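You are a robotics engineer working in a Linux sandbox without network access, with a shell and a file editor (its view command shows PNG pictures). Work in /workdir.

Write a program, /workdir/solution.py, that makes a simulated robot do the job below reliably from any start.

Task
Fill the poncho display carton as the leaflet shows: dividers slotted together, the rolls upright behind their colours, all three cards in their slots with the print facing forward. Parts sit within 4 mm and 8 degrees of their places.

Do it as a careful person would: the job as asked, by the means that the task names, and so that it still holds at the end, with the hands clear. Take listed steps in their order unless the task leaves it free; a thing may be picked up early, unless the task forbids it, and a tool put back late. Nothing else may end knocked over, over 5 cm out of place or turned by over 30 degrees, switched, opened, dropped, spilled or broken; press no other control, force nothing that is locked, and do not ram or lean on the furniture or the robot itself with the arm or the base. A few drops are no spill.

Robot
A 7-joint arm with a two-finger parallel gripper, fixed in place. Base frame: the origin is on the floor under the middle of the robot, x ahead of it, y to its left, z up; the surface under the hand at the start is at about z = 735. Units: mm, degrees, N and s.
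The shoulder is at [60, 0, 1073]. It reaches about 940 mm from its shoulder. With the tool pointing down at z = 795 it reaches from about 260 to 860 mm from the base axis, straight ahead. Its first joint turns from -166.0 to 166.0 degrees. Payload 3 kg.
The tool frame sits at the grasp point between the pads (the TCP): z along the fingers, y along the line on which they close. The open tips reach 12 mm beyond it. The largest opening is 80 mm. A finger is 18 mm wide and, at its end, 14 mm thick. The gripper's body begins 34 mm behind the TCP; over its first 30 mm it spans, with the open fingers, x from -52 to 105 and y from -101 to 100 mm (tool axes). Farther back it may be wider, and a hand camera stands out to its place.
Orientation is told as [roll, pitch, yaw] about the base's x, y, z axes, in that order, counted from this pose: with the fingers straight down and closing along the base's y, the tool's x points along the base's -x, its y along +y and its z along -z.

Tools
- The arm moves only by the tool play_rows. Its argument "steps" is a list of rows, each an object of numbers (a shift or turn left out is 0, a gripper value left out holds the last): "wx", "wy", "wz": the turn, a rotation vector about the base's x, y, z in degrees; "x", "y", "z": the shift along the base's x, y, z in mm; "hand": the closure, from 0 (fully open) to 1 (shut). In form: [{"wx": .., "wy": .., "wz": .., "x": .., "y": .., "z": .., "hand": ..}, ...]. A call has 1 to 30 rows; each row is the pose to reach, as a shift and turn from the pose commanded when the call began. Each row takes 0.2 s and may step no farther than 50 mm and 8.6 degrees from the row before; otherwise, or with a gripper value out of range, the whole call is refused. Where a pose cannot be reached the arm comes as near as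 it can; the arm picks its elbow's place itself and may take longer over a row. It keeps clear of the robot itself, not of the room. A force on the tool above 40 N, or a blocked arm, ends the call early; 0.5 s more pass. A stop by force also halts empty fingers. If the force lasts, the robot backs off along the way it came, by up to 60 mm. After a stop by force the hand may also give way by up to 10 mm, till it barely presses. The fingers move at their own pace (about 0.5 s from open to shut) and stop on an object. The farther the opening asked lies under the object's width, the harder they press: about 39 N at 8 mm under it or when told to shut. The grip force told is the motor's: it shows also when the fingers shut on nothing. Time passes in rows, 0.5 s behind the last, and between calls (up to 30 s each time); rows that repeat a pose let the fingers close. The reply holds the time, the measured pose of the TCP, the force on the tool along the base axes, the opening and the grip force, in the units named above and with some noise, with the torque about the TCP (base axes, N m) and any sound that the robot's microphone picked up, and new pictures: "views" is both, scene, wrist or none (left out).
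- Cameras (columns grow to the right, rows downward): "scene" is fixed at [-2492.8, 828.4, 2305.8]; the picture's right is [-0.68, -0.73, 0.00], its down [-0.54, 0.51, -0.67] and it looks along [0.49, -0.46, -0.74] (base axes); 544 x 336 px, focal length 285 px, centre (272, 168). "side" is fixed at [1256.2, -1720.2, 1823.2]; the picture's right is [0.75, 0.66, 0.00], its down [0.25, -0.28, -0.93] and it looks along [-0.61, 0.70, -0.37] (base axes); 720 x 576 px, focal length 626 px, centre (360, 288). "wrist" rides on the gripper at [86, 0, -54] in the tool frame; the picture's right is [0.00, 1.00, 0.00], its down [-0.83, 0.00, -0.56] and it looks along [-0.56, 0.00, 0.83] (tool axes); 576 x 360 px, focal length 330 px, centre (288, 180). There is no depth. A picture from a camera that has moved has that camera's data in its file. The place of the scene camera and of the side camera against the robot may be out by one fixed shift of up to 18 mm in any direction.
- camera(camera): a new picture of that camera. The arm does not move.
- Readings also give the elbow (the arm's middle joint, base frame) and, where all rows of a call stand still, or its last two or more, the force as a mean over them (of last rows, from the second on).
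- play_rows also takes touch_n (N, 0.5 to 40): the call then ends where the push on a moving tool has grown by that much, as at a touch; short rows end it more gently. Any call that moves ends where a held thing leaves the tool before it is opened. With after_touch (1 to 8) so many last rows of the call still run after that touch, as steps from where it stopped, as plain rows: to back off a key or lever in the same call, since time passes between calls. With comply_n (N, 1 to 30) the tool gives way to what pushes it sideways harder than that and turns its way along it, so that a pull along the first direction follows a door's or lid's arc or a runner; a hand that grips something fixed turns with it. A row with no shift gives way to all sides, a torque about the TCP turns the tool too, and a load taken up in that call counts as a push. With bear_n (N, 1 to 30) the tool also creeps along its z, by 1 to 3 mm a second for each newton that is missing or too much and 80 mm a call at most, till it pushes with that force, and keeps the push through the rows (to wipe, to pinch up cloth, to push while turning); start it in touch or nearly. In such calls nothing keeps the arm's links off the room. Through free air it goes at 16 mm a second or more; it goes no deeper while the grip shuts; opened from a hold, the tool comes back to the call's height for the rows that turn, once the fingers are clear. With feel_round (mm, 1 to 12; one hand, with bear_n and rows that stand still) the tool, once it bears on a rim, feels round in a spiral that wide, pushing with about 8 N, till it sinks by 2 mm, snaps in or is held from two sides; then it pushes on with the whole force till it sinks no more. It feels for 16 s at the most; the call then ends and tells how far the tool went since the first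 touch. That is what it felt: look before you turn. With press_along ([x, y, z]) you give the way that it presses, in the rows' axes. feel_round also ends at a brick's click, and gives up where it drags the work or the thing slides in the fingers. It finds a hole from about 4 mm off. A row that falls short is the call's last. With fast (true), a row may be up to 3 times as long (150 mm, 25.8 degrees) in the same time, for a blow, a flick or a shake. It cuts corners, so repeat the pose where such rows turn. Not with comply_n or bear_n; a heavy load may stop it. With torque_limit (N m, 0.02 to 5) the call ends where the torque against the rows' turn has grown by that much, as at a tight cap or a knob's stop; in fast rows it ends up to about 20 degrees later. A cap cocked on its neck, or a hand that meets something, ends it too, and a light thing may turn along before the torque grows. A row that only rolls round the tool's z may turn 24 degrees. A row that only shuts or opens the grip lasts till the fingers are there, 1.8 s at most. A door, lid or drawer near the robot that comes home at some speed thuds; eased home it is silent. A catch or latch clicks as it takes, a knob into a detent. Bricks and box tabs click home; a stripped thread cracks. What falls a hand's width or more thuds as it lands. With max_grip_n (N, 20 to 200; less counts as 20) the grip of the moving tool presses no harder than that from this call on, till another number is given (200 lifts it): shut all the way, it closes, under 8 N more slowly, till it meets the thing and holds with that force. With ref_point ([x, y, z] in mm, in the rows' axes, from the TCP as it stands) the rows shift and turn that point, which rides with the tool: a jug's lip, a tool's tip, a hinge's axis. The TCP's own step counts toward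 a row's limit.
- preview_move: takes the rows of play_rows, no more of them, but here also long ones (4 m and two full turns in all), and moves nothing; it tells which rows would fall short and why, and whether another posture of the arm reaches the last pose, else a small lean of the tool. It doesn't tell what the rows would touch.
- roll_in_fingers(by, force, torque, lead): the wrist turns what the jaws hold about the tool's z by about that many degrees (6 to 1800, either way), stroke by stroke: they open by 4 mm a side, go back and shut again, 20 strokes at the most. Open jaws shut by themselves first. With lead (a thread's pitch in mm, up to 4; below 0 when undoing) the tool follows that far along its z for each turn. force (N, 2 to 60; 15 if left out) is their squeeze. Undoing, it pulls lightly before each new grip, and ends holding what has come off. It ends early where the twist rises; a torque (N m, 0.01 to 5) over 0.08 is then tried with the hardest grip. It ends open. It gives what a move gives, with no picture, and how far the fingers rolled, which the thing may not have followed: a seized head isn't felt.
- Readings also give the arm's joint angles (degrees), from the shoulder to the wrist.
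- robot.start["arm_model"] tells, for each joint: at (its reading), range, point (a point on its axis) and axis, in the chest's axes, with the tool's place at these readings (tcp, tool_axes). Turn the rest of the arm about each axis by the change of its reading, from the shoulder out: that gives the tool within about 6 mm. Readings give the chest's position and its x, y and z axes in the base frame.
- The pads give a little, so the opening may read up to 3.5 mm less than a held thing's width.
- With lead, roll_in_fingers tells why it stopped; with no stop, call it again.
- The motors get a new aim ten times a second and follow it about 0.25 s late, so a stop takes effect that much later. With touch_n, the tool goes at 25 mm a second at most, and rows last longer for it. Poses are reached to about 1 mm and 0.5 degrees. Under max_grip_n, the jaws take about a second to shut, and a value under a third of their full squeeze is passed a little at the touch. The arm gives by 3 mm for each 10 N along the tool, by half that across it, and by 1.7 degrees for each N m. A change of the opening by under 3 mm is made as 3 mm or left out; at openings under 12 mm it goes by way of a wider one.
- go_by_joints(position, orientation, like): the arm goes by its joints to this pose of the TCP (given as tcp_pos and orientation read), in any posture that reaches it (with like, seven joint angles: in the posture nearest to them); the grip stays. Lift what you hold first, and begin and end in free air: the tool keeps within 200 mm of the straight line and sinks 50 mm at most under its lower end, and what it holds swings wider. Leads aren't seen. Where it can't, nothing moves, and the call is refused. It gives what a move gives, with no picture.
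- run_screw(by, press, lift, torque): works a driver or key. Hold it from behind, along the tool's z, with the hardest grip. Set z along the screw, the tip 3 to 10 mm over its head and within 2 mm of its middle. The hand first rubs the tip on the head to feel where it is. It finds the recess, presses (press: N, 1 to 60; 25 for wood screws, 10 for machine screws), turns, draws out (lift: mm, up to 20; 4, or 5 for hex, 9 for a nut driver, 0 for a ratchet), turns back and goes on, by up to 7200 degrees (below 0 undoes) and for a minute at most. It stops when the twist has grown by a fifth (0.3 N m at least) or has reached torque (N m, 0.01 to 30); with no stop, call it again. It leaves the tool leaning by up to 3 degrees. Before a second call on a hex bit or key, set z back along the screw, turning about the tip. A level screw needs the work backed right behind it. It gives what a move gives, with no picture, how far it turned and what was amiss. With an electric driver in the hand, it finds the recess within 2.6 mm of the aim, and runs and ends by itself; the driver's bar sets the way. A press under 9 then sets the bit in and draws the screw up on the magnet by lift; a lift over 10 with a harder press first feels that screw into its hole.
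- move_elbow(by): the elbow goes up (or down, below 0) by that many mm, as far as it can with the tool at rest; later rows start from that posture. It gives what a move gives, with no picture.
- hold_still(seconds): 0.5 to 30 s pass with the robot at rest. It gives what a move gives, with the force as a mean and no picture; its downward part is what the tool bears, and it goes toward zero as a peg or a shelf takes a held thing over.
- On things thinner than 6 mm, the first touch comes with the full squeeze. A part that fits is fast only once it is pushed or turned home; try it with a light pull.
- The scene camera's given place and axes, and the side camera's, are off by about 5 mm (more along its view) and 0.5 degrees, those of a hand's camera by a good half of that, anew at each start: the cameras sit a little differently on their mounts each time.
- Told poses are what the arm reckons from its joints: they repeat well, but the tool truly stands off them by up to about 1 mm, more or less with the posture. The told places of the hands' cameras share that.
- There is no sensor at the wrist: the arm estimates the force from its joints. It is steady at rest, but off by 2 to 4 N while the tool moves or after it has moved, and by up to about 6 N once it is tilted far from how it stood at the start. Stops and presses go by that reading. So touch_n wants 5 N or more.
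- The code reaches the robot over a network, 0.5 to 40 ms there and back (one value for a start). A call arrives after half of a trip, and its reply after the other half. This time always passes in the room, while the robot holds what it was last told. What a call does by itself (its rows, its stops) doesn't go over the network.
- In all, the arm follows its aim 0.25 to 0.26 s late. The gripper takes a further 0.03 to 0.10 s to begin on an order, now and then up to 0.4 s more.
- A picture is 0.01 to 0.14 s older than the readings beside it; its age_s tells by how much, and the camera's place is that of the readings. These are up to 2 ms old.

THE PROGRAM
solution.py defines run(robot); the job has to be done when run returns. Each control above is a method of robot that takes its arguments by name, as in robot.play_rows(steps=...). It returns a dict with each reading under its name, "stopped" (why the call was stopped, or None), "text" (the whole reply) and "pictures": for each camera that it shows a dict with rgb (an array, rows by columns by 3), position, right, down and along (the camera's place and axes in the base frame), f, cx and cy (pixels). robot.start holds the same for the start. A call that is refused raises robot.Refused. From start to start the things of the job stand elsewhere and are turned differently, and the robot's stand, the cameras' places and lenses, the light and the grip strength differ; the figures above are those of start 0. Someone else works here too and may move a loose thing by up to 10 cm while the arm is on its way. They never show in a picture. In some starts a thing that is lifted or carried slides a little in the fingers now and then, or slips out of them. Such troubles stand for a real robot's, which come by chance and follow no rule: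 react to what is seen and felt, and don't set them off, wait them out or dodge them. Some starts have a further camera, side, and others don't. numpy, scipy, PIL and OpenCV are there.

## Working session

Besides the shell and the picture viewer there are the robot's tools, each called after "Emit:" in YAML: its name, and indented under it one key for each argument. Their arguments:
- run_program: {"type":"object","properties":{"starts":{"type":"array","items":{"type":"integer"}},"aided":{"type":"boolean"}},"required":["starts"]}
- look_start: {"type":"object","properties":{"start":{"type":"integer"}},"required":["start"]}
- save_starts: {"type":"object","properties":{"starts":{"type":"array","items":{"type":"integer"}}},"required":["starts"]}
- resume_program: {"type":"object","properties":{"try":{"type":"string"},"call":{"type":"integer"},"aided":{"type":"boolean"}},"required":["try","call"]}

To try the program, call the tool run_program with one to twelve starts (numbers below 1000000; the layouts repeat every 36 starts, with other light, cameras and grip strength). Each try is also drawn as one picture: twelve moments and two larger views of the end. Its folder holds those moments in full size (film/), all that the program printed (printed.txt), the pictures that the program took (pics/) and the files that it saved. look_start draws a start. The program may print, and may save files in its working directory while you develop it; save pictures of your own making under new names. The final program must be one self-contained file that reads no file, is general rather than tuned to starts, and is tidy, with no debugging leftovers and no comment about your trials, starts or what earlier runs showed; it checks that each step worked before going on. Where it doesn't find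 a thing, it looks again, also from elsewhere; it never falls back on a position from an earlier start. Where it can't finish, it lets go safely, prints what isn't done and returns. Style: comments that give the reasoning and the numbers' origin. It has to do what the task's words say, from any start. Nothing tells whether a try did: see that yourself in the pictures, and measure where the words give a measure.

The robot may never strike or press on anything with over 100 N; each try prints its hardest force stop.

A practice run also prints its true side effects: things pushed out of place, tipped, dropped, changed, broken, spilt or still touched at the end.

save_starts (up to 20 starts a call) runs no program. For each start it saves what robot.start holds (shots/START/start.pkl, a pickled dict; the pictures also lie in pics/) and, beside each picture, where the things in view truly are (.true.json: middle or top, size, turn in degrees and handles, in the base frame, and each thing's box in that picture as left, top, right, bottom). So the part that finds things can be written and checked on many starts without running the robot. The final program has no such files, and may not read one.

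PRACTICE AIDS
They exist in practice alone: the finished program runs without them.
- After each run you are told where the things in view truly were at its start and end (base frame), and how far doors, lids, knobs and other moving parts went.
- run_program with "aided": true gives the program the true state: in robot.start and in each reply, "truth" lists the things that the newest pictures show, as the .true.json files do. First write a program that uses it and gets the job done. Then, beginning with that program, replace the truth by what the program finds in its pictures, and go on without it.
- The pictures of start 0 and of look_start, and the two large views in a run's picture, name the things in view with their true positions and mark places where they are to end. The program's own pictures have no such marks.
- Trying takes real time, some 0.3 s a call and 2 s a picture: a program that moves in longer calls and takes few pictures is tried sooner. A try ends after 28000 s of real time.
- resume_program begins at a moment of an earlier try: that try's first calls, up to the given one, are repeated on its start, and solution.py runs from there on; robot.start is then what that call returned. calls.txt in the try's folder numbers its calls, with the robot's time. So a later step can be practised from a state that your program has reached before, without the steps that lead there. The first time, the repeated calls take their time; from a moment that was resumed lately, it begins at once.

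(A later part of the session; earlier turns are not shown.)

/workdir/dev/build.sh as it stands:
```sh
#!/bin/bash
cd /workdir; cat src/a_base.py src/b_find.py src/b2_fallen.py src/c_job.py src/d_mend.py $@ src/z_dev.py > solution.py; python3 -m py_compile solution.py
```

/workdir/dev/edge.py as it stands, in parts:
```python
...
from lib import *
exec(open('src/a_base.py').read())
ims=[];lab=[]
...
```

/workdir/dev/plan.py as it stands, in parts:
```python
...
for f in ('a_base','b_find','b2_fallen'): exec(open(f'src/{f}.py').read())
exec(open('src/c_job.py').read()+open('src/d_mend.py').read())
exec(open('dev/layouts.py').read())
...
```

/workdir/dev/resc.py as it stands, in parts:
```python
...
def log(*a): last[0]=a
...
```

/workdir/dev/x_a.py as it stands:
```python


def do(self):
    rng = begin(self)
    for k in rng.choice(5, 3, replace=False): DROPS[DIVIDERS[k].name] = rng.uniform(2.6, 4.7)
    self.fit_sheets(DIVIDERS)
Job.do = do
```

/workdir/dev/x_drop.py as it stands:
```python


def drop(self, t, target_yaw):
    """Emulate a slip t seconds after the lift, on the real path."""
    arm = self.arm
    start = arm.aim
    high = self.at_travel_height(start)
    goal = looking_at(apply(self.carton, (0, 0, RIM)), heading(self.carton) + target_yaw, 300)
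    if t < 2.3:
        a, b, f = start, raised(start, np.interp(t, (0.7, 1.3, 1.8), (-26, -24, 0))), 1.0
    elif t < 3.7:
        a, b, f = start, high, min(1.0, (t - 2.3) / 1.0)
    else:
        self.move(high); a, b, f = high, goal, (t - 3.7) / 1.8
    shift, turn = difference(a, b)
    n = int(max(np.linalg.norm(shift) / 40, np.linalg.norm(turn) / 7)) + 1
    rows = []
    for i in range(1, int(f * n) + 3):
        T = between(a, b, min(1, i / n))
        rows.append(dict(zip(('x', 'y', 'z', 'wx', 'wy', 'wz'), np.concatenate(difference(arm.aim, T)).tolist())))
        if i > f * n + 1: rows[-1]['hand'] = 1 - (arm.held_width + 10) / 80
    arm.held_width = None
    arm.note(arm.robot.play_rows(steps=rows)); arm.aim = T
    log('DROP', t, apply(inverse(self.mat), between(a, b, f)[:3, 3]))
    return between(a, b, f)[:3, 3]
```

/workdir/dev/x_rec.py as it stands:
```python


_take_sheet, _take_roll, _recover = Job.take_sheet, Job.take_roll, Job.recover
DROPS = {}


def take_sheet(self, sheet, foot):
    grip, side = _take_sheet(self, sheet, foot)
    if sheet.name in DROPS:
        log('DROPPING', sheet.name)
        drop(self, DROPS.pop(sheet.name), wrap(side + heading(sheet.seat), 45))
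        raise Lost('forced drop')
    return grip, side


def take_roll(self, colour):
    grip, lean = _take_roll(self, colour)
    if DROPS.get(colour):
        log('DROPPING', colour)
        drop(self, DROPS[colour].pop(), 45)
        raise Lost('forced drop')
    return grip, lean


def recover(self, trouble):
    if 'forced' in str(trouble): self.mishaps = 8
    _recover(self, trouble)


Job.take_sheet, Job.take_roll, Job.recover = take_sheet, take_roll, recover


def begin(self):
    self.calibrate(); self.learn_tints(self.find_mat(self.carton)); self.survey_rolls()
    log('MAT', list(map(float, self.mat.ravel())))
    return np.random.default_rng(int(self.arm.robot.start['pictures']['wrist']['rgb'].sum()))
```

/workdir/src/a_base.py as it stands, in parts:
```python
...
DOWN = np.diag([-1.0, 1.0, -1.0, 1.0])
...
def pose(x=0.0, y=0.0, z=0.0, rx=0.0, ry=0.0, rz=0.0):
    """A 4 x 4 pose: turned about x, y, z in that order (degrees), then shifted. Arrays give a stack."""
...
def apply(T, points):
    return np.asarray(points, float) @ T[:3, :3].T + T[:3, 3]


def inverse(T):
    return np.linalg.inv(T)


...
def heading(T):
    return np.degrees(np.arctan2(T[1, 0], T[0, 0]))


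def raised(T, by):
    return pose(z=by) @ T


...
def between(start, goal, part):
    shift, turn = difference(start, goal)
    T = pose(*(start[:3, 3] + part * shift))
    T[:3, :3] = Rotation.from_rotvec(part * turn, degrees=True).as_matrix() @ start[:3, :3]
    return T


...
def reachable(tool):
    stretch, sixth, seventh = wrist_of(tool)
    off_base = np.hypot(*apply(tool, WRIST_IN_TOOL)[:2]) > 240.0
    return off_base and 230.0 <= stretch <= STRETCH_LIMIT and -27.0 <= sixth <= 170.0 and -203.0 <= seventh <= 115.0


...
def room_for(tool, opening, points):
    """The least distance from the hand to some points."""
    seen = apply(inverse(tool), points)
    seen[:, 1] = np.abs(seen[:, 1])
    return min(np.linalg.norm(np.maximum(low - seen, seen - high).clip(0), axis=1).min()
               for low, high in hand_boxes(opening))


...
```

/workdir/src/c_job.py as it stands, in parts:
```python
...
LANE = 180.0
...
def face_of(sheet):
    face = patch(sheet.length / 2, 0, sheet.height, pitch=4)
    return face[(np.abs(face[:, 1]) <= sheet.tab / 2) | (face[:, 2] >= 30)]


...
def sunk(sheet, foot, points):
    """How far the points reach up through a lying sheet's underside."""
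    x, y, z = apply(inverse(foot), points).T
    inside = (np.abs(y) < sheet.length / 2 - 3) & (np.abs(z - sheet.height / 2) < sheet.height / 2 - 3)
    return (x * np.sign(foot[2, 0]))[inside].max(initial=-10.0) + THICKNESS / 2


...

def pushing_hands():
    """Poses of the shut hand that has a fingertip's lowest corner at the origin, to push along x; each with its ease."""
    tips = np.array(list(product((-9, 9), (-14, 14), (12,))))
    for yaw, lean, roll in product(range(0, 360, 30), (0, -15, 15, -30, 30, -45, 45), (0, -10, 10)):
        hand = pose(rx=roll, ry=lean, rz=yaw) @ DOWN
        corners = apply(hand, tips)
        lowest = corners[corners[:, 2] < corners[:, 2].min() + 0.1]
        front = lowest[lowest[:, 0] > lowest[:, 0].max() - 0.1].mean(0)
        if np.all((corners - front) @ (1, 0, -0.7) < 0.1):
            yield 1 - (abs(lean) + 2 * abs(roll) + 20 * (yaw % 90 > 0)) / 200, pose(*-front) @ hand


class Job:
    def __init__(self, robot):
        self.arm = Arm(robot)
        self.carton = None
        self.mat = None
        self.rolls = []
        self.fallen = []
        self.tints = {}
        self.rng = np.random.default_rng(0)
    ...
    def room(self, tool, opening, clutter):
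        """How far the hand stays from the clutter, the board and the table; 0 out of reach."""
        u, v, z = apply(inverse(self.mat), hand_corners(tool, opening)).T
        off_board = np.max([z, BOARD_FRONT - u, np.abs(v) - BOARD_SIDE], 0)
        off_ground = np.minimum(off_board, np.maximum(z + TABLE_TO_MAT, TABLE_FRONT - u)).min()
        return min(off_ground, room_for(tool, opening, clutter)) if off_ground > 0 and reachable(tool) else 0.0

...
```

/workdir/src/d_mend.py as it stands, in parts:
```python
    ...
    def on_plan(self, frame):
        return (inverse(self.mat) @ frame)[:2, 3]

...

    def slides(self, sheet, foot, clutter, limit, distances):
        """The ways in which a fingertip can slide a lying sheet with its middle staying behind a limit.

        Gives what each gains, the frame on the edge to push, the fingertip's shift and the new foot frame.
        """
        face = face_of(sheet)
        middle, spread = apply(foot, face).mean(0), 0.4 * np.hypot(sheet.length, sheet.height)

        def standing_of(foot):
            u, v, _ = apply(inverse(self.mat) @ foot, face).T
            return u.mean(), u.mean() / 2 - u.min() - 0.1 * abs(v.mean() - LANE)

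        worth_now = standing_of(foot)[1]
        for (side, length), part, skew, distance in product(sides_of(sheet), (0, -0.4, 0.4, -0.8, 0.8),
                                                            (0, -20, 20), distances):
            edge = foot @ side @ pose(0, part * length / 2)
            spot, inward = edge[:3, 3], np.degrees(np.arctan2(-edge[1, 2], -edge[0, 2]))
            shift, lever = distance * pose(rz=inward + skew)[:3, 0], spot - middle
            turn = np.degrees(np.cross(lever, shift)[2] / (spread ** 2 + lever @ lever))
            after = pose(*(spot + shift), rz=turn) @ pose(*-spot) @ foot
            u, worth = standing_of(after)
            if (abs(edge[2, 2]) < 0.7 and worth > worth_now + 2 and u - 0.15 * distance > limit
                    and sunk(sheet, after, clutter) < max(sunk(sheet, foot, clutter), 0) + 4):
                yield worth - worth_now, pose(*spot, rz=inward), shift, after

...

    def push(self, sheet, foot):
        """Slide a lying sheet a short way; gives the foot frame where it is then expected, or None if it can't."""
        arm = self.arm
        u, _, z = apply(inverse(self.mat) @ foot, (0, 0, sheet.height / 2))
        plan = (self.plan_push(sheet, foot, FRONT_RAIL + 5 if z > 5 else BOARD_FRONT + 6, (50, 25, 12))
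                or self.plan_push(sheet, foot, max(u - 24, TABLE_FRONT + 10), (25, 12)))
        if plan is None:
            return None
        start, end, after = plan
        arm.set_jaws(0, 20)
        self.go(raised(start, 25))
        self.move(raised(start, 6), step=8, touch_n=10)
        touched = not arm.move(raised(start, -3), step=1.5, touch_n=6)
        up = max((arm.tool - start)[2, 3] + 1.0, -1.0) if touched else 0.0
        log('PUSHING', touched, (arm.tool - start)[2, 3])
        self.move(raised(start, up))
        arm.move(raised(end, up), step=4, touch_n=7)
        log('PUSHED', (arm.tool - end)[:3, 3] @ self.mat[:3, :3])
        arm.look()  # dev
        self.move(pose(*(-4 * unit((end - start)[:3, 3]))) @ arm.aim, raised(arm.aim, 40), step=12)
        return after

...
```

```bash
cd /workdir; python3 - <<'E'
def sub(f,a,b,n=1):
    s=open(f).read(); assert s.count(a)>=1,(f,a); open(f,'w').write(s.replace(a,b) if n==0 else s.replace(a,b,n))
A='src/a_base.py'; D='src/d_mend.py'; C='src/c_job.py'; B='src/b2_fallen.py'
s=open(C).read()
i=s.index("def pushing_hands():"); j=s.index("class Job:")
open(C,'w').write(s[:i]+'''def pushing_hands():
    """Poses of the shut hand that push along x with a fingertip's lowest edge at the origin; each with its ease."""
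    for aside, ahead, yaw in product((0, -10, 10, -20, 20, -35, 35), (0, 15, 30), (0, 90, 180, 270)):
        front, flank = (14, 9) if yaw % 180 else (9, 14)
        yield (1 - (abs(aside) + ahead) / 200,
               pose(rx=aside, ry=ahead) @ pose(-front, np.sign(aside) * flank, 12, rz=yaw) @ DOWN)


'''+s[j:])
s=open(D).read()
i=s.index("    def slides("); j=s.index("    def push(")
open(D,'w').write(s[:i]+'''    def slides(self, sheet, foot, limit, distances):
        """The ways in which a fingertip can slide a lying sheet with its middle staying behind a limit.

        Gives what each gains, the fingertip's frames before and after, and the new foot frame.
        """
        face, clutter = apply(foot, face_of(sheet)), self.clutter(sheet)
        upstanding = clutter[clutter[:, 2] > self.mat[2, 3] + 2]
        spread, deepest = 0.4 * np.hypot(sheet.length, sheet.height), max(sunk(sheet, foot, upstanding), 0) + 4

        def worth(motion):
            u, v, _ = apply(inverse(self.mat) @ motion, face).T
            return u.mean(), u.mean() / 2 - u.min() - 0.1 * abs(v.mean() - LANE)

        for direction, part, distance in product(range(0, 360, 15), (0, -0.4, 0.4, -0.8, 0.8), distances):
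            along = pose(*face.mean(0), rz=heading(self.mat) + direction)
            seen = apply(inverse(along), face)
            aside = np.abs(seen[:, 1] - part * np.abs(seen[:, 1]).max())
            if aside.min() > 3:
                continue
            x, y, z = min(seen[aside <= 3], key=first)
            slant = x - seen[aside < 16, 0].min()
            turn = np.degrees(-y * distance / (spread ** 2 + x ** 2 + y ** 2))
            motion = along @ pose(x + distance, y, rz=turn) @ pose(-x, -y) @ inverse(along)
            u, gain = np.subtract(worth(motion), (0, worth(np.eye(4))[1]))
            if slant < 13 and gain > 2 and u - 0.15 * distance > limit and sunk(sheet, motion @ foot, upstanding) < deepest:
                yield (gain * (1 - slant / 40), along @ pose(x - slant - 5, y, z),
                       along @ pose(x - slant / 2 + distance, y, z), motion @ foot)

    def plan_push(self, sheet, foot, limit, distances):
        """The tool's poses before and after a push toward the table's edge, and the sheet's foot frame after it."""
        clutter, face = self.clutter(sheet), apply(foot, face_of(sheet))
        options = [(gain * ease, start @ hand, end @ hand, after) for (gain, start, end, after), (ease, hand)
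                   in product(self.slides(sheet, foot, limit, distances), pushing_hands())]
        for gain, start, end, after in sorted(options, key=first, reverse=True):
            path = start, end, between(start, end, 0.5)
            lowest = None
            for up in np.arange(0.0, -7.1, -0.5):
                if not all(self.room(raised(tool, up), 0, clutter) > 0.3 for tool in path):
                    break
                lowest = up
            if lowest is not None and room_for(raised(start, lowest), 0, face) > 3 and reachable(raised(start, 40)):
                log('PUSH', gain, lowest, *(inverse(self.mat) @ start)[:3, [3, 2, 1]].T, (end - start)[:3, 3] @ self.mat[:3, :3],
                    self.on_plan(after @ pose(z=sheet.height / 2)), after[:3, 1] @ self.mat[:3, :3])
                return raised(start, lowest), raised(end, lowest), after
        return None

'''+s[j:])
E
export OMP_NUM_THREADS=1 OPENBLAS_NUM_THREADS=1; (timeout 560 python3 dev/resc.py 0 2 4 6 8 10 12 > /tmp/f1 2>&1 & timeout 560 python3 dev/resc.py 1 3 5 7 9 11 13 > /tmp/f2 2>&1; wait); cat /tmp/f1 /tmp/f2
```

```text
0 567 back long divider (-143,273,0°) >-15,-55> (-144,227,6°) >-15,-55> (-144,183,13°) >-26,-15> (-153,171,20°) >-12,-12> (-156,163,23°) >6,21> (-155,174,24°) RISK >-30,-8> (-174,167,30°) GRIP w0 o16 g98,48 z[ 1. -0.  0.] cost -43 63
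2 667 right short divider (-88,144,-77°) >-56,-0> (-136,138,-72°) >-29,-8> (-160,131,-73°) GRIP w0 o16 g-79,48 z[ 0.98 -0.22  0.  ] cost 37 14
4 717 left short divider (-171,75,-30°) >-16,59> (-167,110,-46°) GRIP w15 o16 g-69,58 z[ 0.83 -0.5  -0.26] cost 9 9
6 567 left short divider (-191,275,0°) RISK >-29,-8> (-203,265,9°) GRIP w15 o16 g69,58 z[0.99 0.15 0.05] cost 9 10
8 567 middle short divider (-135,20,0°) >-43,-43> (-149,-11,16°) >-48,-28> (-167,-34,34°) >-21,-21> (-173,-48,43°) >-15,-26> (-175,-64,51°) GRIP w0 o16 g69,58 z[0.63 0.78 0.  ] cost -6 37
10 667 ONE SIZE card (-40,160,-37°) >-55,0> (-90,159,-36°) >-55,0> (-140,158,-34°) >-30,0> (-165,157,-33°) >-15,9> (-175,163,-33°) RISK >-26,15> (-193,178,-40°) RISK >-22,22> (-210,196,-41°) GRIP w0 o16 g-18,61 z[ 0.9  -0.45  0.  ] cost -32 21
12 567 NEW card (-60,320,-11°) >-48,-28> (-104,296,-14°) >-39,-39> (-143,271,-28°) >-8,-30> (-152,251,-39°) >-5,-19> (-155,239,-38°) RISK >-22,-22> (-173,222,-39°) RISK >-22,-22> (-191,205,-40°) GRIP w30 o26 g-18,68 z[ 0.85 -0.15 -0.5 ] cost 22 39
1 717 front long divider (-141,273,0°) >-30,0> (-154,276,-7°) >48,-28> (-135,251,-20°) >-39,39> (-147,282,-32°) >-22,22> (-153,295,-38°) GRIP w30 o26 g-98,48 z[ 0.86 -0.13 -0.5 ] cost -12 40
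3 617 left short divider (-96,184,-34°) >-55,15> (-134,198,-50°) >-22,-22> (-154,185,-53°) >5,-20> (-155,177,-57°) RISK >-22,-22> (-175,165,-62°) GRIP w15 o80 g-69,44 z[ 0.69 -0.69 -0.23] cost -29 35
5 717 middle short divider (-55,275,0°) >-55,0> (-95,269,15°) >-53,-14> (-135,252,29°) >-39,-39> (-147,224,46°) >-21,-21> (-154,212,56°) GRIP w30 o26 g79,48 z[ 0.82 -0.28 -0.5 ] cost 66 42
7 717 back long divider (-188,275,0°) RISK >-30,-0> (-201,272,8°) GRIP w15 o16 g87,58 z[0.99 0.13 0.05] cost 10 19
9 672 front long divider (-40,142,0°) GRIP w30 o80 g-8,44 z[ 0.84 -0.25 -0.49] cost -21 3
11 667 header card (-40,270,-6°) >-56,0> (-83,278,-14°) >-57,-0> (-125,285,-23°) >-48,28> (-146,305,-36°) GRIP w0 o16 g-102,110 z[ 0.81 -0.58  0.  ] cost -45 46
13 567 front long divider (-116,157,0°) >-15,55> (-117,203,-6°) >15,-55> (-118,158,-13°) >-29,8> (-142,165,-13°) >-26,15> (-151,177,-20°) >-15,58> (-148,217,-29°) >-22,22> (-154,231,-36°) GRIP w15 o16 g-102,58 z[ 0.91 -0.33 -0.24] cost 13 61
```

```bash
cd /workdir; dev/build.sh dev/x_drop.py dev/x_rec.py dev/x_a.py
```

```text
(no output)
```

Emit:
run_program:
  starts: [128,129,130,131,132,133,134,135,136,137]
  aided: true

```text
start 128: the program ran to its end; ended at 3097 s after 1106 calls; force stops 1, the hardest at 40 N; side effects: poncho cross1 is still touched; picture: runs/023_start128/film.png
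truly, at the start (base frame, mm): long divider middle [60.0, 590.0, 774.0], turned -45.0 degrees; long divider middle [91.0, 621.0, 774.0], turned -45.0 degrees; short divider middle [121.0, 651.0, 774.0], turned -45.0 degrees; short divider middle [151.0, 682.0, 774.0], turned -45.0 degrees; short divider middle [182.0, 712.0, 774.0], turned -45.0 degrees; yellow poncho roll middle [511.0, 141.0, 796.0], turned 24.0 degrees; yellow poncho roll middle [571.0, 328.0, 796.0], turned -51.0 degrees; yellow poncho roll middle [397.0, 270.0, 796.0], turned -70.0 degrees; red poncho roll middle [571.0, 212.0, 796.0], turned -35.0 degrees; red poncho roll middle [629.0, 386.0, 796.0], turned -50.0 degrees; red poncho roll middle [455.0, 328.0, 796.0], turned -69.0 degrees; blue poncho roll middle [641.0, 273.0, 796.0], turned 58.0 degrees; blue poncho roll middle [455.0, 212.0, 796.0], turned -53.0 degrees; blue poncho roll middle [513.0, 386.0, 796.0], turned -68.0 degrees; green poncho roll middle [687.0, 328.0, 796.0], turned -33.0 degrees; green poncho roll middle [513.0, 270.0, 796.0], turned -52.0 degrees
truly, at the end (base frame, mm): long divider middle [397.0, 529.0, 778.0], turned 133.0 degrees; long divider middle [358.0, 494.0, 778.0], turned -47.0 degrees; short divider middle [342.0, 550.0, 778.0], turned 42.0 degrees; short divider middle [298.0, 371.0, 788.0], turned -45.0 degrees; short divider middle [183.0, 713.0, 774.0], turned -45.0 degrees; yellow poncho roll middle [511.0, 141.0, 796.0], turned 24.0 degrees; yellow poncho roll middle [572.0, 328.0, 796.0], turned -51.0 degrees; yellow poncho roll middle [398.0, 271.0, 796.0], turned -70.0 degrees; red poncho roll middle [572.0, 212.0, 796.0], turned -35.0 degrees; red poncho roll middle [630.0, 386.0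, 796.0], turned -50.0 degrees; red poncho roll middle [456.0, 329.0, 796.0], turned -69.0 degrees; blue poncho roll middle [641.0, 273.0, 796.0], turned 58.0 degrees; blue poncho roll middle [456.0, 213.0, 796.0], turned -53.0 degrees; blue poncho roll middle [514.0, 386.0, 796.0], turned -68.0 degrees; green poncho roll middle [688.0, 328.0, 796.0], turned -33.0 degrees; green poncho roll middle [514.0, 270.0, 796.0], turned -52.0 degrees
e(f'the {sheet.name} does not go into its slot')
<run_path>.Trouble: the middle short divider does not go into its slot

start 129: the program ran to its end; ended at 1487 s after 581 calls; force stops 0; side effects: none; picture: runs/023_start129/film.png
truly, at the start (base frame, mm): long divider middle [60.0, 520.0, 774.0], turned -45.0 degrees; long divider middle [91.0, 550.0, 774.0], turned -45.0 degrees; short divider middle [121.0, 581.0, 774.0], turned -45.0 degrees; short divider middle [151.0, 611.0, 774.0], turned -45.0 degrees; short divider middle [182.0, 641.0, 774.0], turned -45.0 degrees; yellow poncho roll middle [513.0, 83.0, 796.0], turned -36.0 degrees; yellow poncho roll middle [593.0, 252.0, 796.0], turned -164.0 degrees; yellow poncho roll middle [397.0, 199.0, 796.0], turned -70.0 degrees; red poncho roll middle [571.0, 141.0, 796.0], turned -35.0 degrees; red poncho roll middle [629.0, 315.0, 796.0], turned -50.0 degrees; red poncho roll middle [455.0, 257.0, 796.0], turned -69.0 degrees; blue poncho roll middle [653.0, 197.0, 796.0], turned -120.0 degrees; blue poncho roll middle [455.0, 141.0, 796.0], turned -53.0 degrees; blue poncho roll middle [513.0, 315.0, 796.0], turned -68.0 degrees; green poncho roll middle [709.0, 257.0, 796.0], turned 41.0 degrees; green poncho roll middle [513.0, 199.0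, 796.0], turned -52.0 degrees
truly, at the end (base frame, mm): long divider middle [384.0, 452.0, 778.0], turned -45.0 degrees; long divider middle [346.0, 415.0, 778.0], turned -45.0 degrees; short divider middle [328.0, 471.0, 778.0], turned -136.0 degrees; short divider middle [365.0, 433.0, 778.0], turned -136.0 degrees; short divider middle [402.0, 396.0, 778.0], turned -135.0 degrees; yellow poncho roll middle [513.0, 84.0, 796.0], turned -36.0 degrees; yellow poncho roll middle [593.0, 252.0, 796.0], turned -164.0 degrees; yellow poncho roll middle [397.0, 200.0, 796.0], turned -70.0 degrees; red poncho roll middle [571.0, 141.0, 796.0], turned -35.0 degrees; red poncho roll middle [629.0, 315.0, 796.0], turned -50.0 degrees; red poncho roll middle [455.0, 258.0, 796.0], turned -69.0 degrees; blue poncho roll middle [653.0, 197.0, 796.0], turned -120.0 degrees; blue poncho roll middle [455.0, 142.0, 796.0], turned -53.0 degrees; blue poncho roll middle [513.0, 315.0, 796.0], turned -68.0 degrees; green poncho roll middle [709.0, 257.0, 796.0], turned 41.0 degrees; green poncho roll middle [513.0, 200.0, 796.0], turned -52.0 degrees

start 130: the program ran to its end; ended at 372 s after 159 calls; force stops 0; side effects: none; picture: runs/023_start130/film.png
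truly, at the start (base frame, mm): long divider middle [95.0, 626.0, 774.0], turned -45.0 degrees; long divider middle [126.0, 656.0, 774.0], turned -45.0 degrees; short divider middle [156.0, 687.0, 774.0], turned -45.0 degrees; short divider middle [187.0, 717.0, 774.0], turned -45.0 degrees; short divider middle [217.0, 747.0, 774.0], turned -45.0 degrees; yellow poncho roll middle [549.0, 189.0, 796.0], turned -36.0 degrees; yellow poncho roll middle [607.0, 363.0, 796.0], turned -51.0 degrees; yellow poncho roll middle [428.0, 317.0, 796.0], turned 11.0 degrees; red poncho roll middle [607.0, 247.0, 796.0], turned -35.0 degrees; red poncho roll middle [646.0, 416.0, 796.0], turned -139.0 degrees; red poncho roll middle [491.0, 363.0, 796.0], turned -69.0 degrees; blue poncho roll middle [665.0, 305.0, 796.0], turned -34.0 degrees; blue poncho roll middle [491.0, 247.0, 796.0], turned -53.0 degrees; blue poncho roll middle [549.0, 421.0, 796.0], turned -68.0 degrees; green poncho roll middle [723.0, 363.0, 796.0], turned -33.0 degrees; green poncho roll middle [538.0, 301.0, 796.0], turned -112.0 degrees
truly, at the end (base frame, mm): long divider middle [402.0, 540.0, 778.0], turned -42.0 degrees; long divider middle [366.0, 501.0, 778.0], turned -42.0 degrees; short divider middle [129.0, 675.0, 780.0], turned -42.0 degrees; short divider middle [161.0, 684.0, 774.0], turned -42.0 degrees; short divider middle [189.0, 716.0, 774.0], turned -42.0 degrees; yellow poncho roll middle [553.0, 179.0, 796.0], turned -33.0 degrees; yellow poncho roll middle [600.0, 356.0, 796.0], turned -48.0 degrees; yellow poncho roll middle [424.0, 300.0, 796.0], turned 15.0 degrees; red poncho roll middle [607.0, 240.0, 796.0], turned -32.0 degrees; red poncho roll middle [636.0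, 411.0, 796.0], turned -136.0 degrees; red poncho roll middle [485.0, 349.0, 796.0], turned -66.0 degrees; blue poncho roll middle [662.0, 302.0, 796.0], turned -31.0 degrees; blue poncho roll middle [491.0, 234.0, 796.0], turned -50.0 degrees; blue poncho roll middle [539.0, 411.0, 796.0], turned -65.0 degrees; green poncho roll middle [716.0, 363.0, 796.0], turned -30.0 degrees; green poncho roll middle [536.0, 289.0, 796.0], turned -108.0 degrees
line 750, in move
    raise Trouble(f'the arm was {self.arm.stopped}')
<run_path>.Trouble: the arm was short of its aim

start 131: the program ran to its end; ended at 767 s after 288 calls; force stops 0; side effects: poncho cross0 is still touched; picture: runs/023_start131/film.png
truly, at the start (base frame, mm): long divider middle [-11.0, 590.0, 774.0], turned -45.0 degrees; long divider middle [20.0, 621.0, 774.0], turned -45.0 degrees; short divider middle [50.0, 651.0, 774.0], turned -45.0 degrees; short divider middle [81.0, 682.0, 774.0], turned -45.0 degrees; short divider middle [111.0, 712.0, 774.0], turned -45.0 degrees; yellow poncho roll middle [450.0, 148.0, 796.0], turned 34.0 degrees; yellow poncho roll middle [501.0, 328.0, 796.0], turned -51.0 degrees; yellow poncho roll middle [327.0, 270.0, 796.0], turned -70.0 degrees; red poncho roll middle [501.0, 212.0, 796.0], turned -35.0 degrees; red poncho roll middle [559.0, 386.0, 796.0], turned -50.0 degrees; red poncho roll middle [385.0, 328.0, 796.0], turned -69.0 degrees; blue poncho roll middle [559.0, 270.0, 796.0], turned -34.0 degrees; blue poncho roll middle [385.0, 212.0, 796.0], turned -53.0 degrees; blue poncho roll middle [443.0, 386.0, 796.0], turned -68.0 degrees; green poncho roll middle [617.0, 328.0, 796.0], turned -33.0 degrees; green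 poncho roll middle [443.0, 270.0, 796.0], turned -52.0 degrees
truly, at the end (base frame, mm): long divider middle [335.0, 503.0, 778.0], turned -35.0 degrees; long divider middle [304.0, 460.0, 778.0], turned -35.0 degrees; short divider middle [45.0, 661.0, 792.0], turned 135.0 degrees; short divider middle [82.0, 683.0, 774.0], turned -45.0 degrees; short divider middle [111.0, 712.0, 774.0], turned -45.0 degrees; yellow poncho roll middle [450.0, 149.0, 796.0], turned 34.0 degrees; yellow poncho roll middle [501.0, 328.0, 796.0], turned -51.0 degrees; yellow poncho roll middle [327.0, 270.0, 796.0], turned -70.0 degrees; red poncho roll middle [501.0, 212.0, 796.0], turned -35.0 degrees; red poncho roll middle [559.0, 386.0, 796.0], turned -50.0 degrees; red poncho roll middle [385.0, 328.0, 796.0], turned -69.0 degrees; blue poncho roll middle [559.0, 270.0, 796.0], turned -34.0 degrees; blue poncho roll middle [385.0, 212.0, 796.0], turned -53.0 degrees; blue poncho roll middle [443.0, 386.0, 796.0], turned -68.0 degrees; green poncho roll middle [617.0, 328.0, 796.0], turned -33.0 degrees; green poncho roll middle [443.0, 270.0, 796.0], turned -52.0 degrees
{sheet.name} does not go back into its stand')
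<run_path>.Stuck: the left short divider does not go back into its stand

start 132: the program ran to its end; ended at 1357 s after 504 calls; force stops 0; side effects: poncho cross1 is still touched; picture: runs/023_start132/film.png
truly, at the start (base frame, mm): long divider middle [95.0, 626.0, 774.0], turned -45.0 degrees; long divider middle [126.0, 656.0, 774.0], turned -45.0 degrees; short divider middle [156.0, 687.0, 774.0], turned -45.0 degrees; short divider middle [187.0, 717.0, 774.0], turned -45.0 degrees; short divider middle [217.0, 747.0, 774.0], turned -45.0 degrees; yellow poncho roll middle [549.0, 189.0, 796.0], turned -36.0 degrees; yellow poncho roll middle [607.0, 363.0, 796.0], turned -51.0 degrees; yellow poncho roll middle [433.0, 305.0, 796.0], turned -70.0 degrees; red poncho roll middle [607.0, 247.0, 796.0], turned -35.0 degrees; red poncho roll middle [665.0, 421.0, 796.0], turned -50.0 degrees; red poncho roll middle [491.0, 363.0, 796.0], turned -69.0 degrees; blue poncho roll middle [665.0, 305.0, 796.0], turned -34.0 degrees; blue poncho roll middle [491.0, 247.0, 796.0], turned -53.0 degrees; blue poncho roll middle [534.0, 426.0, 796.0], turned 10.0 degrees; green poncho roll middle [723.0, 363.0, 796.0], turned -33.0 degrees; green poncho roll middle [549.0, 305.0, 796.0], turned -52.0 degrees
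truly, at the end (base frame, mm): long divider middle [419.0, 558.0, 778.0], turned -45.0 degrees; long divider middle [382.0, 520.0, 778.0], turned -45.0 degrees; short divider middle [363.0, 576.0, 778.0], turned -135.0 degrees; short divider middle [178.0, 707.0, 1015.0], turned -164.0 degrees; short divider middle [217.0, 748.0, 774.0], turned -45.0 degrees; yellow poncho roll middle [549.0, 190.0, 796.0], turned -36.0 degrees; yellow poncho roll middle [607.0, 364.0, 796.0], turned -51.0 degrees; yellow poncho roll middle [433.0, 306.0, 796.0], turned -70.0 degrees; red poncho roll middle [607.0, 248.0, 796.0], turned -35.0 degrees; red poncho roll middle [665.0, 421.0, 796.0], turned -50.0 degrees; red poncho roll middle [491.0, 364.0, 796.0], turned -69.0 degrees; blue poncho roll middle [665.0, 305.0, 796.0], turned -34.0 degrees; blue poncho roll middle [491.0, 248.0, 796.0], turned -53.0 degrees; blue poncho roll middle [534.0, 426.0, 796.0], turned 10.0 degrees; green poncho roll middle [723.0, 363.0, 796.0], turned -33.0 degrees; green poncho roll middle [549.0, 306.0, 796.0], turned -52.0 degrees
n.py", line 759, in go
    raise Trouble(f'the arm was {arm.stopped}')
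<run_path>.Trouble: the arm was short of its aim

start 133: the program ran to its end; ended at 1917 s after 650 calls; force stops 0; side effects: none; picture: runs/023_start133/film.png
truly, at the start (base frame, mm): long divider middle [202.0, 590.0, 774.0], turned -45.0 degrees; long divider middle [232.0, 621.0, 774.0], turned -45.0 degrees; short divider middle [262.0, 651.0, 774.0], turned -45.0 degrees; short divider middle [293.0, 682.0, 774.0], turned -45.0 degrees; short divider middle [323.0, 712.0, 774.0], turned -45.0 degrees; yellow poncho roll middle [655.0, 154.0, 796.0], turned -36.0 degrees; yellow poncho roll middle [713.0, 328.0, 796.0], turned -51.0 degrees; yellow poncho roll middle [540.0, 288.0, 796.0], turned -52.0 degrees; red poncho roll middle [713.0, 212.0, 796.0], turned -35.0 degrees; red poncho roll middle [771.0, 386.0, 796.0], turned -50.0 degrees; red poncho roll middle [597.0, 328.0, 796.0], turned -69.0 degrees; blue poncho roll middle [771.0, 270.0, 796.0], turned -34.0 degrees; blue poncho roll middle [597.0, 212.0, 796.0], turned -53.0 degrees; blue poncho roll middle [655.0, 386.0, 796.0], turned -68.0 degrees; green poncho roll middle [829.0, 328.0, 796.0], turned -33.0 degrees; green poncho roll middle [655.0, 270.0, 796.0], turned -52.0 degrees
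truly, at the end (base frame, mm): long divider middle [526.0, 524.0, 778.0], turned 135.0 degrees; long divider middle [489.0, 486.0, 778.0], turned -45.0 degrees; short divider middle [177.0, 566.0, 750.0], turned 46.0 degrees; short divider middle [293.0, 682.0, 774.0], turned -45.0 degrees; short divider middle [323.0, 712.0, 774.0], turned -45.0 degrees; yellow poncho roll middle [655.0, 154.0, 796.0], turned -36.0 degrees; yellow poncho roll middle [713.0, 328.0, 796.0], turned -51.0 degrees; yellow poncho roll middle [540.0, 288.0, 796.0], turned -52.0 degrees; red poncho roll middle [713.0, 212.0, 796.0], turned -35.0 degrees; red poncho roll middle [771.0, 386.0, 796.0], turned -50.0 degrees; red poncho roll middle [597.0, 328.0, 796.0], turned -69.0 degrees; blue poncho roll middle [771.0, 270.0, 796.0], turned -34.0 degrees; blue poncho roll middle [597.0, 212.0, 796.0], turned -53.0 degrees; blue poncho roll middle [655.0, 386.0, 796.0], turned -68.0 degrees; green poncho roll middle [829.0, 328.0, 796.0], turned -33.0 degrees; green poncho roll middle [655.0, 270.0, 796.0], turned -52.0 degrees
_fallen_sheet
    raise Stuck(f'the {sheet.name} was not found')
<run_path>.Stuck: the left short divider was not found

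start 134: the program ran to its end; ended at 2046 s after 631 calls; force stops 1, the hardest at 44 N; side effects: none; picture: runs/023_start134/film.png
truly, at the start (base frame, mm): long divider middle [95.0, 484.0, 774.0], turned -45.0 degrees; long divider middle [126.0, 515.0, 774.0], turned -45.0 degrees; short divider middle [156.0, 545.0, 774.0], turned -45.0 degrees; short divider middle [187.0, 576.0, 774.0], turned -45.0 degrees; short divider middle [217.0, 606.0, 774.0], turned -45.0 degrees; yellow poncho roll middle [549.0, 48.0, 796.0], turned -36.0 degrees; yellow poncho roll middle [607.0, 222.0, 796.0], turned -51.0 degrees; yellow poncho roll middle [433.0, 164.0, 796.0], turned -70.0 degrees; red poncho roll middle [607.0, 106.0, 796.0], turned -35.0 degrees; red poncho roll middle [681.0, 281.0, 796.0], turned -52.0 degrees; red poncho roll middle [491.0, 222.0, 796.0], turned -69.0 degrees; blue poncho roll middle [665.0, 164.0, 796.0], turned -34.0 degrees; blue poncho roll middle [491.0, 106.0, 796.0], turned -53.0 degrees; blue poncho roll middle [549.0, 280.0, 796.0], turned -68.0 degrees; green poncho roll middle [723.0, 222.0, 796.0], turned -33.0 degrees; green poncho roll middle [549.0, 164.0, 796.0], turned -52.0 degrees
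truly, at the end (base frame, mm): long divider middle [430.0, 398.0, 778.0], turned -54.0 degrees; long divider middle [366.0, 355.0, 782.0], turned -54.0 degrees; short divider middle [156.0, 545.0, 774.0], turned -45.0 degrees; short divider middle [187.0, 576.0, 774.0], turned -45.0 degrees; short divider middle [217.0, 606.0, 774.0], turned -45.0 degrees; yellow poncho roll middle [549.0, 48.0, 796.0], turned -36.0 degrees; yellow poncho roll middle [607.0, 222.0, 796.0], turned -51.0 degrees; yellow poncho roll middle [433.0, 164.0, 796.0], turned -70.0 degrees; red poncho roll middle [607.0, 106.0, 796.0], turned -35.0 degrees; red poncho roll middle [681.0, 281.0, 796.0], turned -52.0 degrees; red poncho roll middle [491.0, 222.0, 796.0], turned -69.0 degrees; blue poncho roll middle [665.0, 164.0, 796.0], turned -34.0 degrees; blue poncho roll middle [491.0, 106.0, 796.0], turned -53.0 degrees; blue poncho roll middle [549.0, 280.0, 796.0], turned -68.0 degrees; green poncho roll middle [723.0, 222.0, 796.0], turned -33.0 degrees; green poncho roll middle [549.0, 164.0, 796.0], turned -52.0 degrees
 not be brought back into its stand')
<run_path>.Stuck: the front long divider could not be brought back into its stand

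start 135: the program ran to its end; ended at 303 s after 144 calls; force stops 0; side effects: poncho cross0 is still touched; picture: runs/023_start135/film.png
truly, at the start (base frame, mm): long divider middle [95.0, 555.0, 774.0], turned -45.0 degrees; long divider middle [126.0, 585.0, 774.0], turned -45.0 degrees; short divider middle [156.0, 616.0, 774.0], turned -45.0 degrees; short divider middle [187.0, 646.0, 774.0], turned -45.0 degrees; short divider middle [217.0, 677.0, 774.0], turned -45.0 degrees; yellow poncho roll middle [549.0, 119.0, 796.0], turned -36.0 degrees; yellow poncho roll middle [607.0, 293.0, 796.0], turned -51.0 degrees; yellow poncho roll middle [433.0, 235.0, 796.0], turned -70.0 degrees; red poncho roll middle [607.0, 177.0, 796.0], turned -35.0 degrees; red poncho roll middle [665.0, 351.0, 796.0], turned -50.0 degrees; red poncho roll middle [491.0, 293.0, 796.0], turned -69.0 degrees; blue poncho roll middle [665.0, 235.0, 796.0], turned -34.0 degrees; blue poncho roll middle [491.0, 177.0, 796.0], turned -53.0 degrees; blue poncho roll middle [549.0, 351.0, 796.0], turned -68.0 degrees; green poncho roll middle [723.0, 293.0, 796.0], turned -33.0 degrees; green poncho roll middle [549.0, 235.0, 796.0], turned -52.0 degrees
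truly, at the end (base frame, mm): long divider middle [401.0, 474.0, 778.0], turned -42.0 degrees; long divider middle [136.0, 526.0, 759.0], turned -42.0 degrees; short divider middle [93.0, 623.0, 787.0], turned -45.0 degrees; short divider middle [161.0, 620.0, 774.0], turned -42.0 degrees; short divider middle [190.0, 652.0, 774.0], turned -42.0 degrees; yellow poncho roll middle [549.0, 111.0, 796.0], turned -33.0 degrees; yellow poncho roll middle [598.0, 287.0, 796.0], turned -48.0 degrees; yellow poncho roll middle [427.0, 221.0, 796.0], turned -67.0 degrees; red poncho roll middle [604.0, 172.0, 796.0], turned -32.0 degrees; red poncho roll middle [653.0, 348.0, 796.0], turned -47.0 degrees; red poncho roll middle [482.0, 282.0, 796.0], turned -66.0 degrees; blue poncho roll middle [659.0, 232.0, 796.0], turned -31.0 degrees; blue poncho roll middle [488.0, 166.0, 796.0], turned -50.0 degrees; blue poncho roll middle [537.0, 342.0, 796.0], turned -65.0 degrees; green poncho roll middle [714.0, 293.0, 796.0], turned -30.0 degrees; green poncho roll middle [543.0, 227.0, 796.0], turned -49.0 degrees
{sheet.name} does not go back into its stand')
<run_path>.Stuck: the front long divider does not go back into its stand

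start 136: the program ran to its end; ended at 485 s after 156 calls; force stops 0; side effects: none; picture: runs/023_start136/film.png
truly, at the start (base frame, mm): long divider middle [95.0, 484.0, 774.0], turned -45.0 degrees; long divider middle [126.0, 515.0, 774.0], turned -45.0 degrees; short divider middle [156.0, 545.0, 774.0], turned -45.0 degrees; short divider middle [187.0, 576.0, 774.0], turned -45.0 degrees; short divider middle [217.0, 606.0, 774.0], turned -45.0 degrees; yellow poncho roll middle [549.0, 48.0, 796.0], turned -36.0 degrees; yellow poncho roll middle [607.0, 222.0, 796.0], turned -51.0 degrees; yellow poncho roll middle [433.0, 164.0, 796.0], turned -70.0 degrees; red poncho roll middle [607.0, 106.0, 796.0], turned -35.0 degrees; red poncho roll middle [665.0, 280.0, 796.0], turned -50.0 degrees; red poncho roll middle [491.0, 222.0, 796.0], turned -69.0 degrees; blue poncho roll middle [665.0, 164.0, 796.0], turned -34.0 degrees; blue poncho roll middle [491.0, 106.0, 796.0], turned -53.0 degrees; blue poncho roll middle [549.0, 280.0, 796.0], turned -68.0 degrees; green poncho roll middle [743.0, 214.0, 796.0], turned 66.0 degrees; green poncho roll middle [549.0, 164.0, 796.0], turned -52.0 degrees
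truly, at the end (base frame, mm): long divider middle [56.0, 450.0, 741.0], turned -55.0 degrees; long divider middle [126.0, 515.0, 774.0], turned -45.0 degrees; short divider middle [156.0, 545.0, 774.0], turned -45.0 degrees; short divider middle [187.0, 576.0, 774.0], turned -45.0 degrees; short divider middle [217.0, 606.0, 774.0], turned -45.0 degrees; yellow poncho roll middle [549.0, 48.0, 796.0], turned -36.0 degrees; yellow poncho roll middle [607.0, 222.0, 796.0], turned -51.0 degrees; yellow poncho roll middle [433.0, 164.0, 796.0], turned -70.0 degrees; red poncho roll middle [607.0, 106.0, 796.0], turned -35.0 degrees; red poncho roll middle [665.0, 280.0, 796.0], turned -50.0 degrees; red poncho roll middle [491.0, 222.0, 796.0], turned -69.0 degrees; blue poncho roll middle [665.0, 164.0, 796.0], turned -34.0 degrees; blue poncho roll middle [491.0, 106.0, 796.0], turned -53.0 degrees; blue poncho roll middle [549.0, 280.0, 796.0], turned -68.0 degrees; green poncho roll middle [743.0, 214.0, 796.0], turned 66.0 degrees; green poncho roll middle [549.0, 164.0, 796.0], turned -52.0 degrees
line 750, in move
    raise Trouble(f'the arm was {self.arm.stopped}')
<run_path>.Trouble: the arm was short of its aim

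start 137: the program ran to its end; ended at 1189 s after 330 calls; force stops 1, the hardest at 40 N; side effects: none; picture: runs/023_start137/film.png
truly, at the start (base frame, mm): long divider middle [95.0, 555.0, 774.0], turned -45.0 degrees; long divider middle [126.0, 585.0, 774.0], turned -45.0 degrees; short divider middle [156.0, 616.0, 774.0], turned -45.0 degrees; short divider middle [187.0, 646.0, 774.0], turned -45.0 degrees; short divider middle [217.0, 677.0, 774.0], turned -45.0 degrees; yellow poncho roll middle [549.0, 119.0, 796.0], turned -36.0 degrees; yellow poncho roll middle [607.0, 293.0, 796.0], turned -51.0 degrees; yellow poncho roll middle [433.0, 235.0, 796.0], turned -70.0 degrees; red poncho roll middle [607.0, 177.0, 796.0], turned -35.0 degrees; red poncho roll middle [665.0, 351.0, 796.0], turned -50.0 degrees; red poncho roll middle [491.0, 293.0, 796.0], turned -69.0 degrees; blue poncho roll middle [665.0, 235.0, 796.0], turned -34.0 degrees; blue poncho roll middle [491.0, 177.0, 796.0], turned -53.0 degrees; blue poncho roll middle [549.0, 351.0, 796.0], turned -68.0 degrees; green poncho roll middle [733.0, 291.0, 796.0], turned 24.0 degrees; green poncho roll middle [549.0, 235.0, 796.0], turned -52.0 degrees
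truly, at the end (base frame, mm): long divider middle [349.0, 421.0, 783.0], turned -40.0 degrees; long divider middle [126.0, 585.0, 774.0], turned -45.0 degrees; short divider middle [156.0, 616.0, 774.0], turned -45.0 degrees; short divider middle [187.0, 646.0, 774.0], turned -45.0 degrees; short divider middle [217.0, 677.0, 774.0], turned -45.0 degrees; yellow poncho roll middle [549.0, 119.0, 796.0], turned -36.0 degrees; yellow poncho roll middle [607.0, 293.0, 796.0], turned -51.0 degrees; yellow poncho roll middle [433.0, 235.0, 796.0], turned -70.0 degrees; red poncho roll middle [607.0, 177.0, 796.0], turned -35.0 degrees; red poncho roll middle [665.0, 351.0, 796.0], turned -50.0 degrees; red poncho roll middle [491.0, 293.0, 796.0], turned -69.0 degrees; blue poncho roll middle [665.0, 235.0, 796.0], turned -34.0 degrees; blue poncho roll middle [491.0, 177.0, 796.0], turned -53.0 degrees; blue poncho roll middle [549.0, 351.0, 796.0], turned -68.0 degrees; green poncho roll middle [733.0, 291.0, 796.0], turned 24.0 degrees; green poncho roll middle [549.0, 235.0, 796.0], turned -52.0 degrees
d_fallen_sheet
    raise Stuck(f'the {sheet.name} was not found')
<run_path>.Stuck: the back long divider was not found
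```

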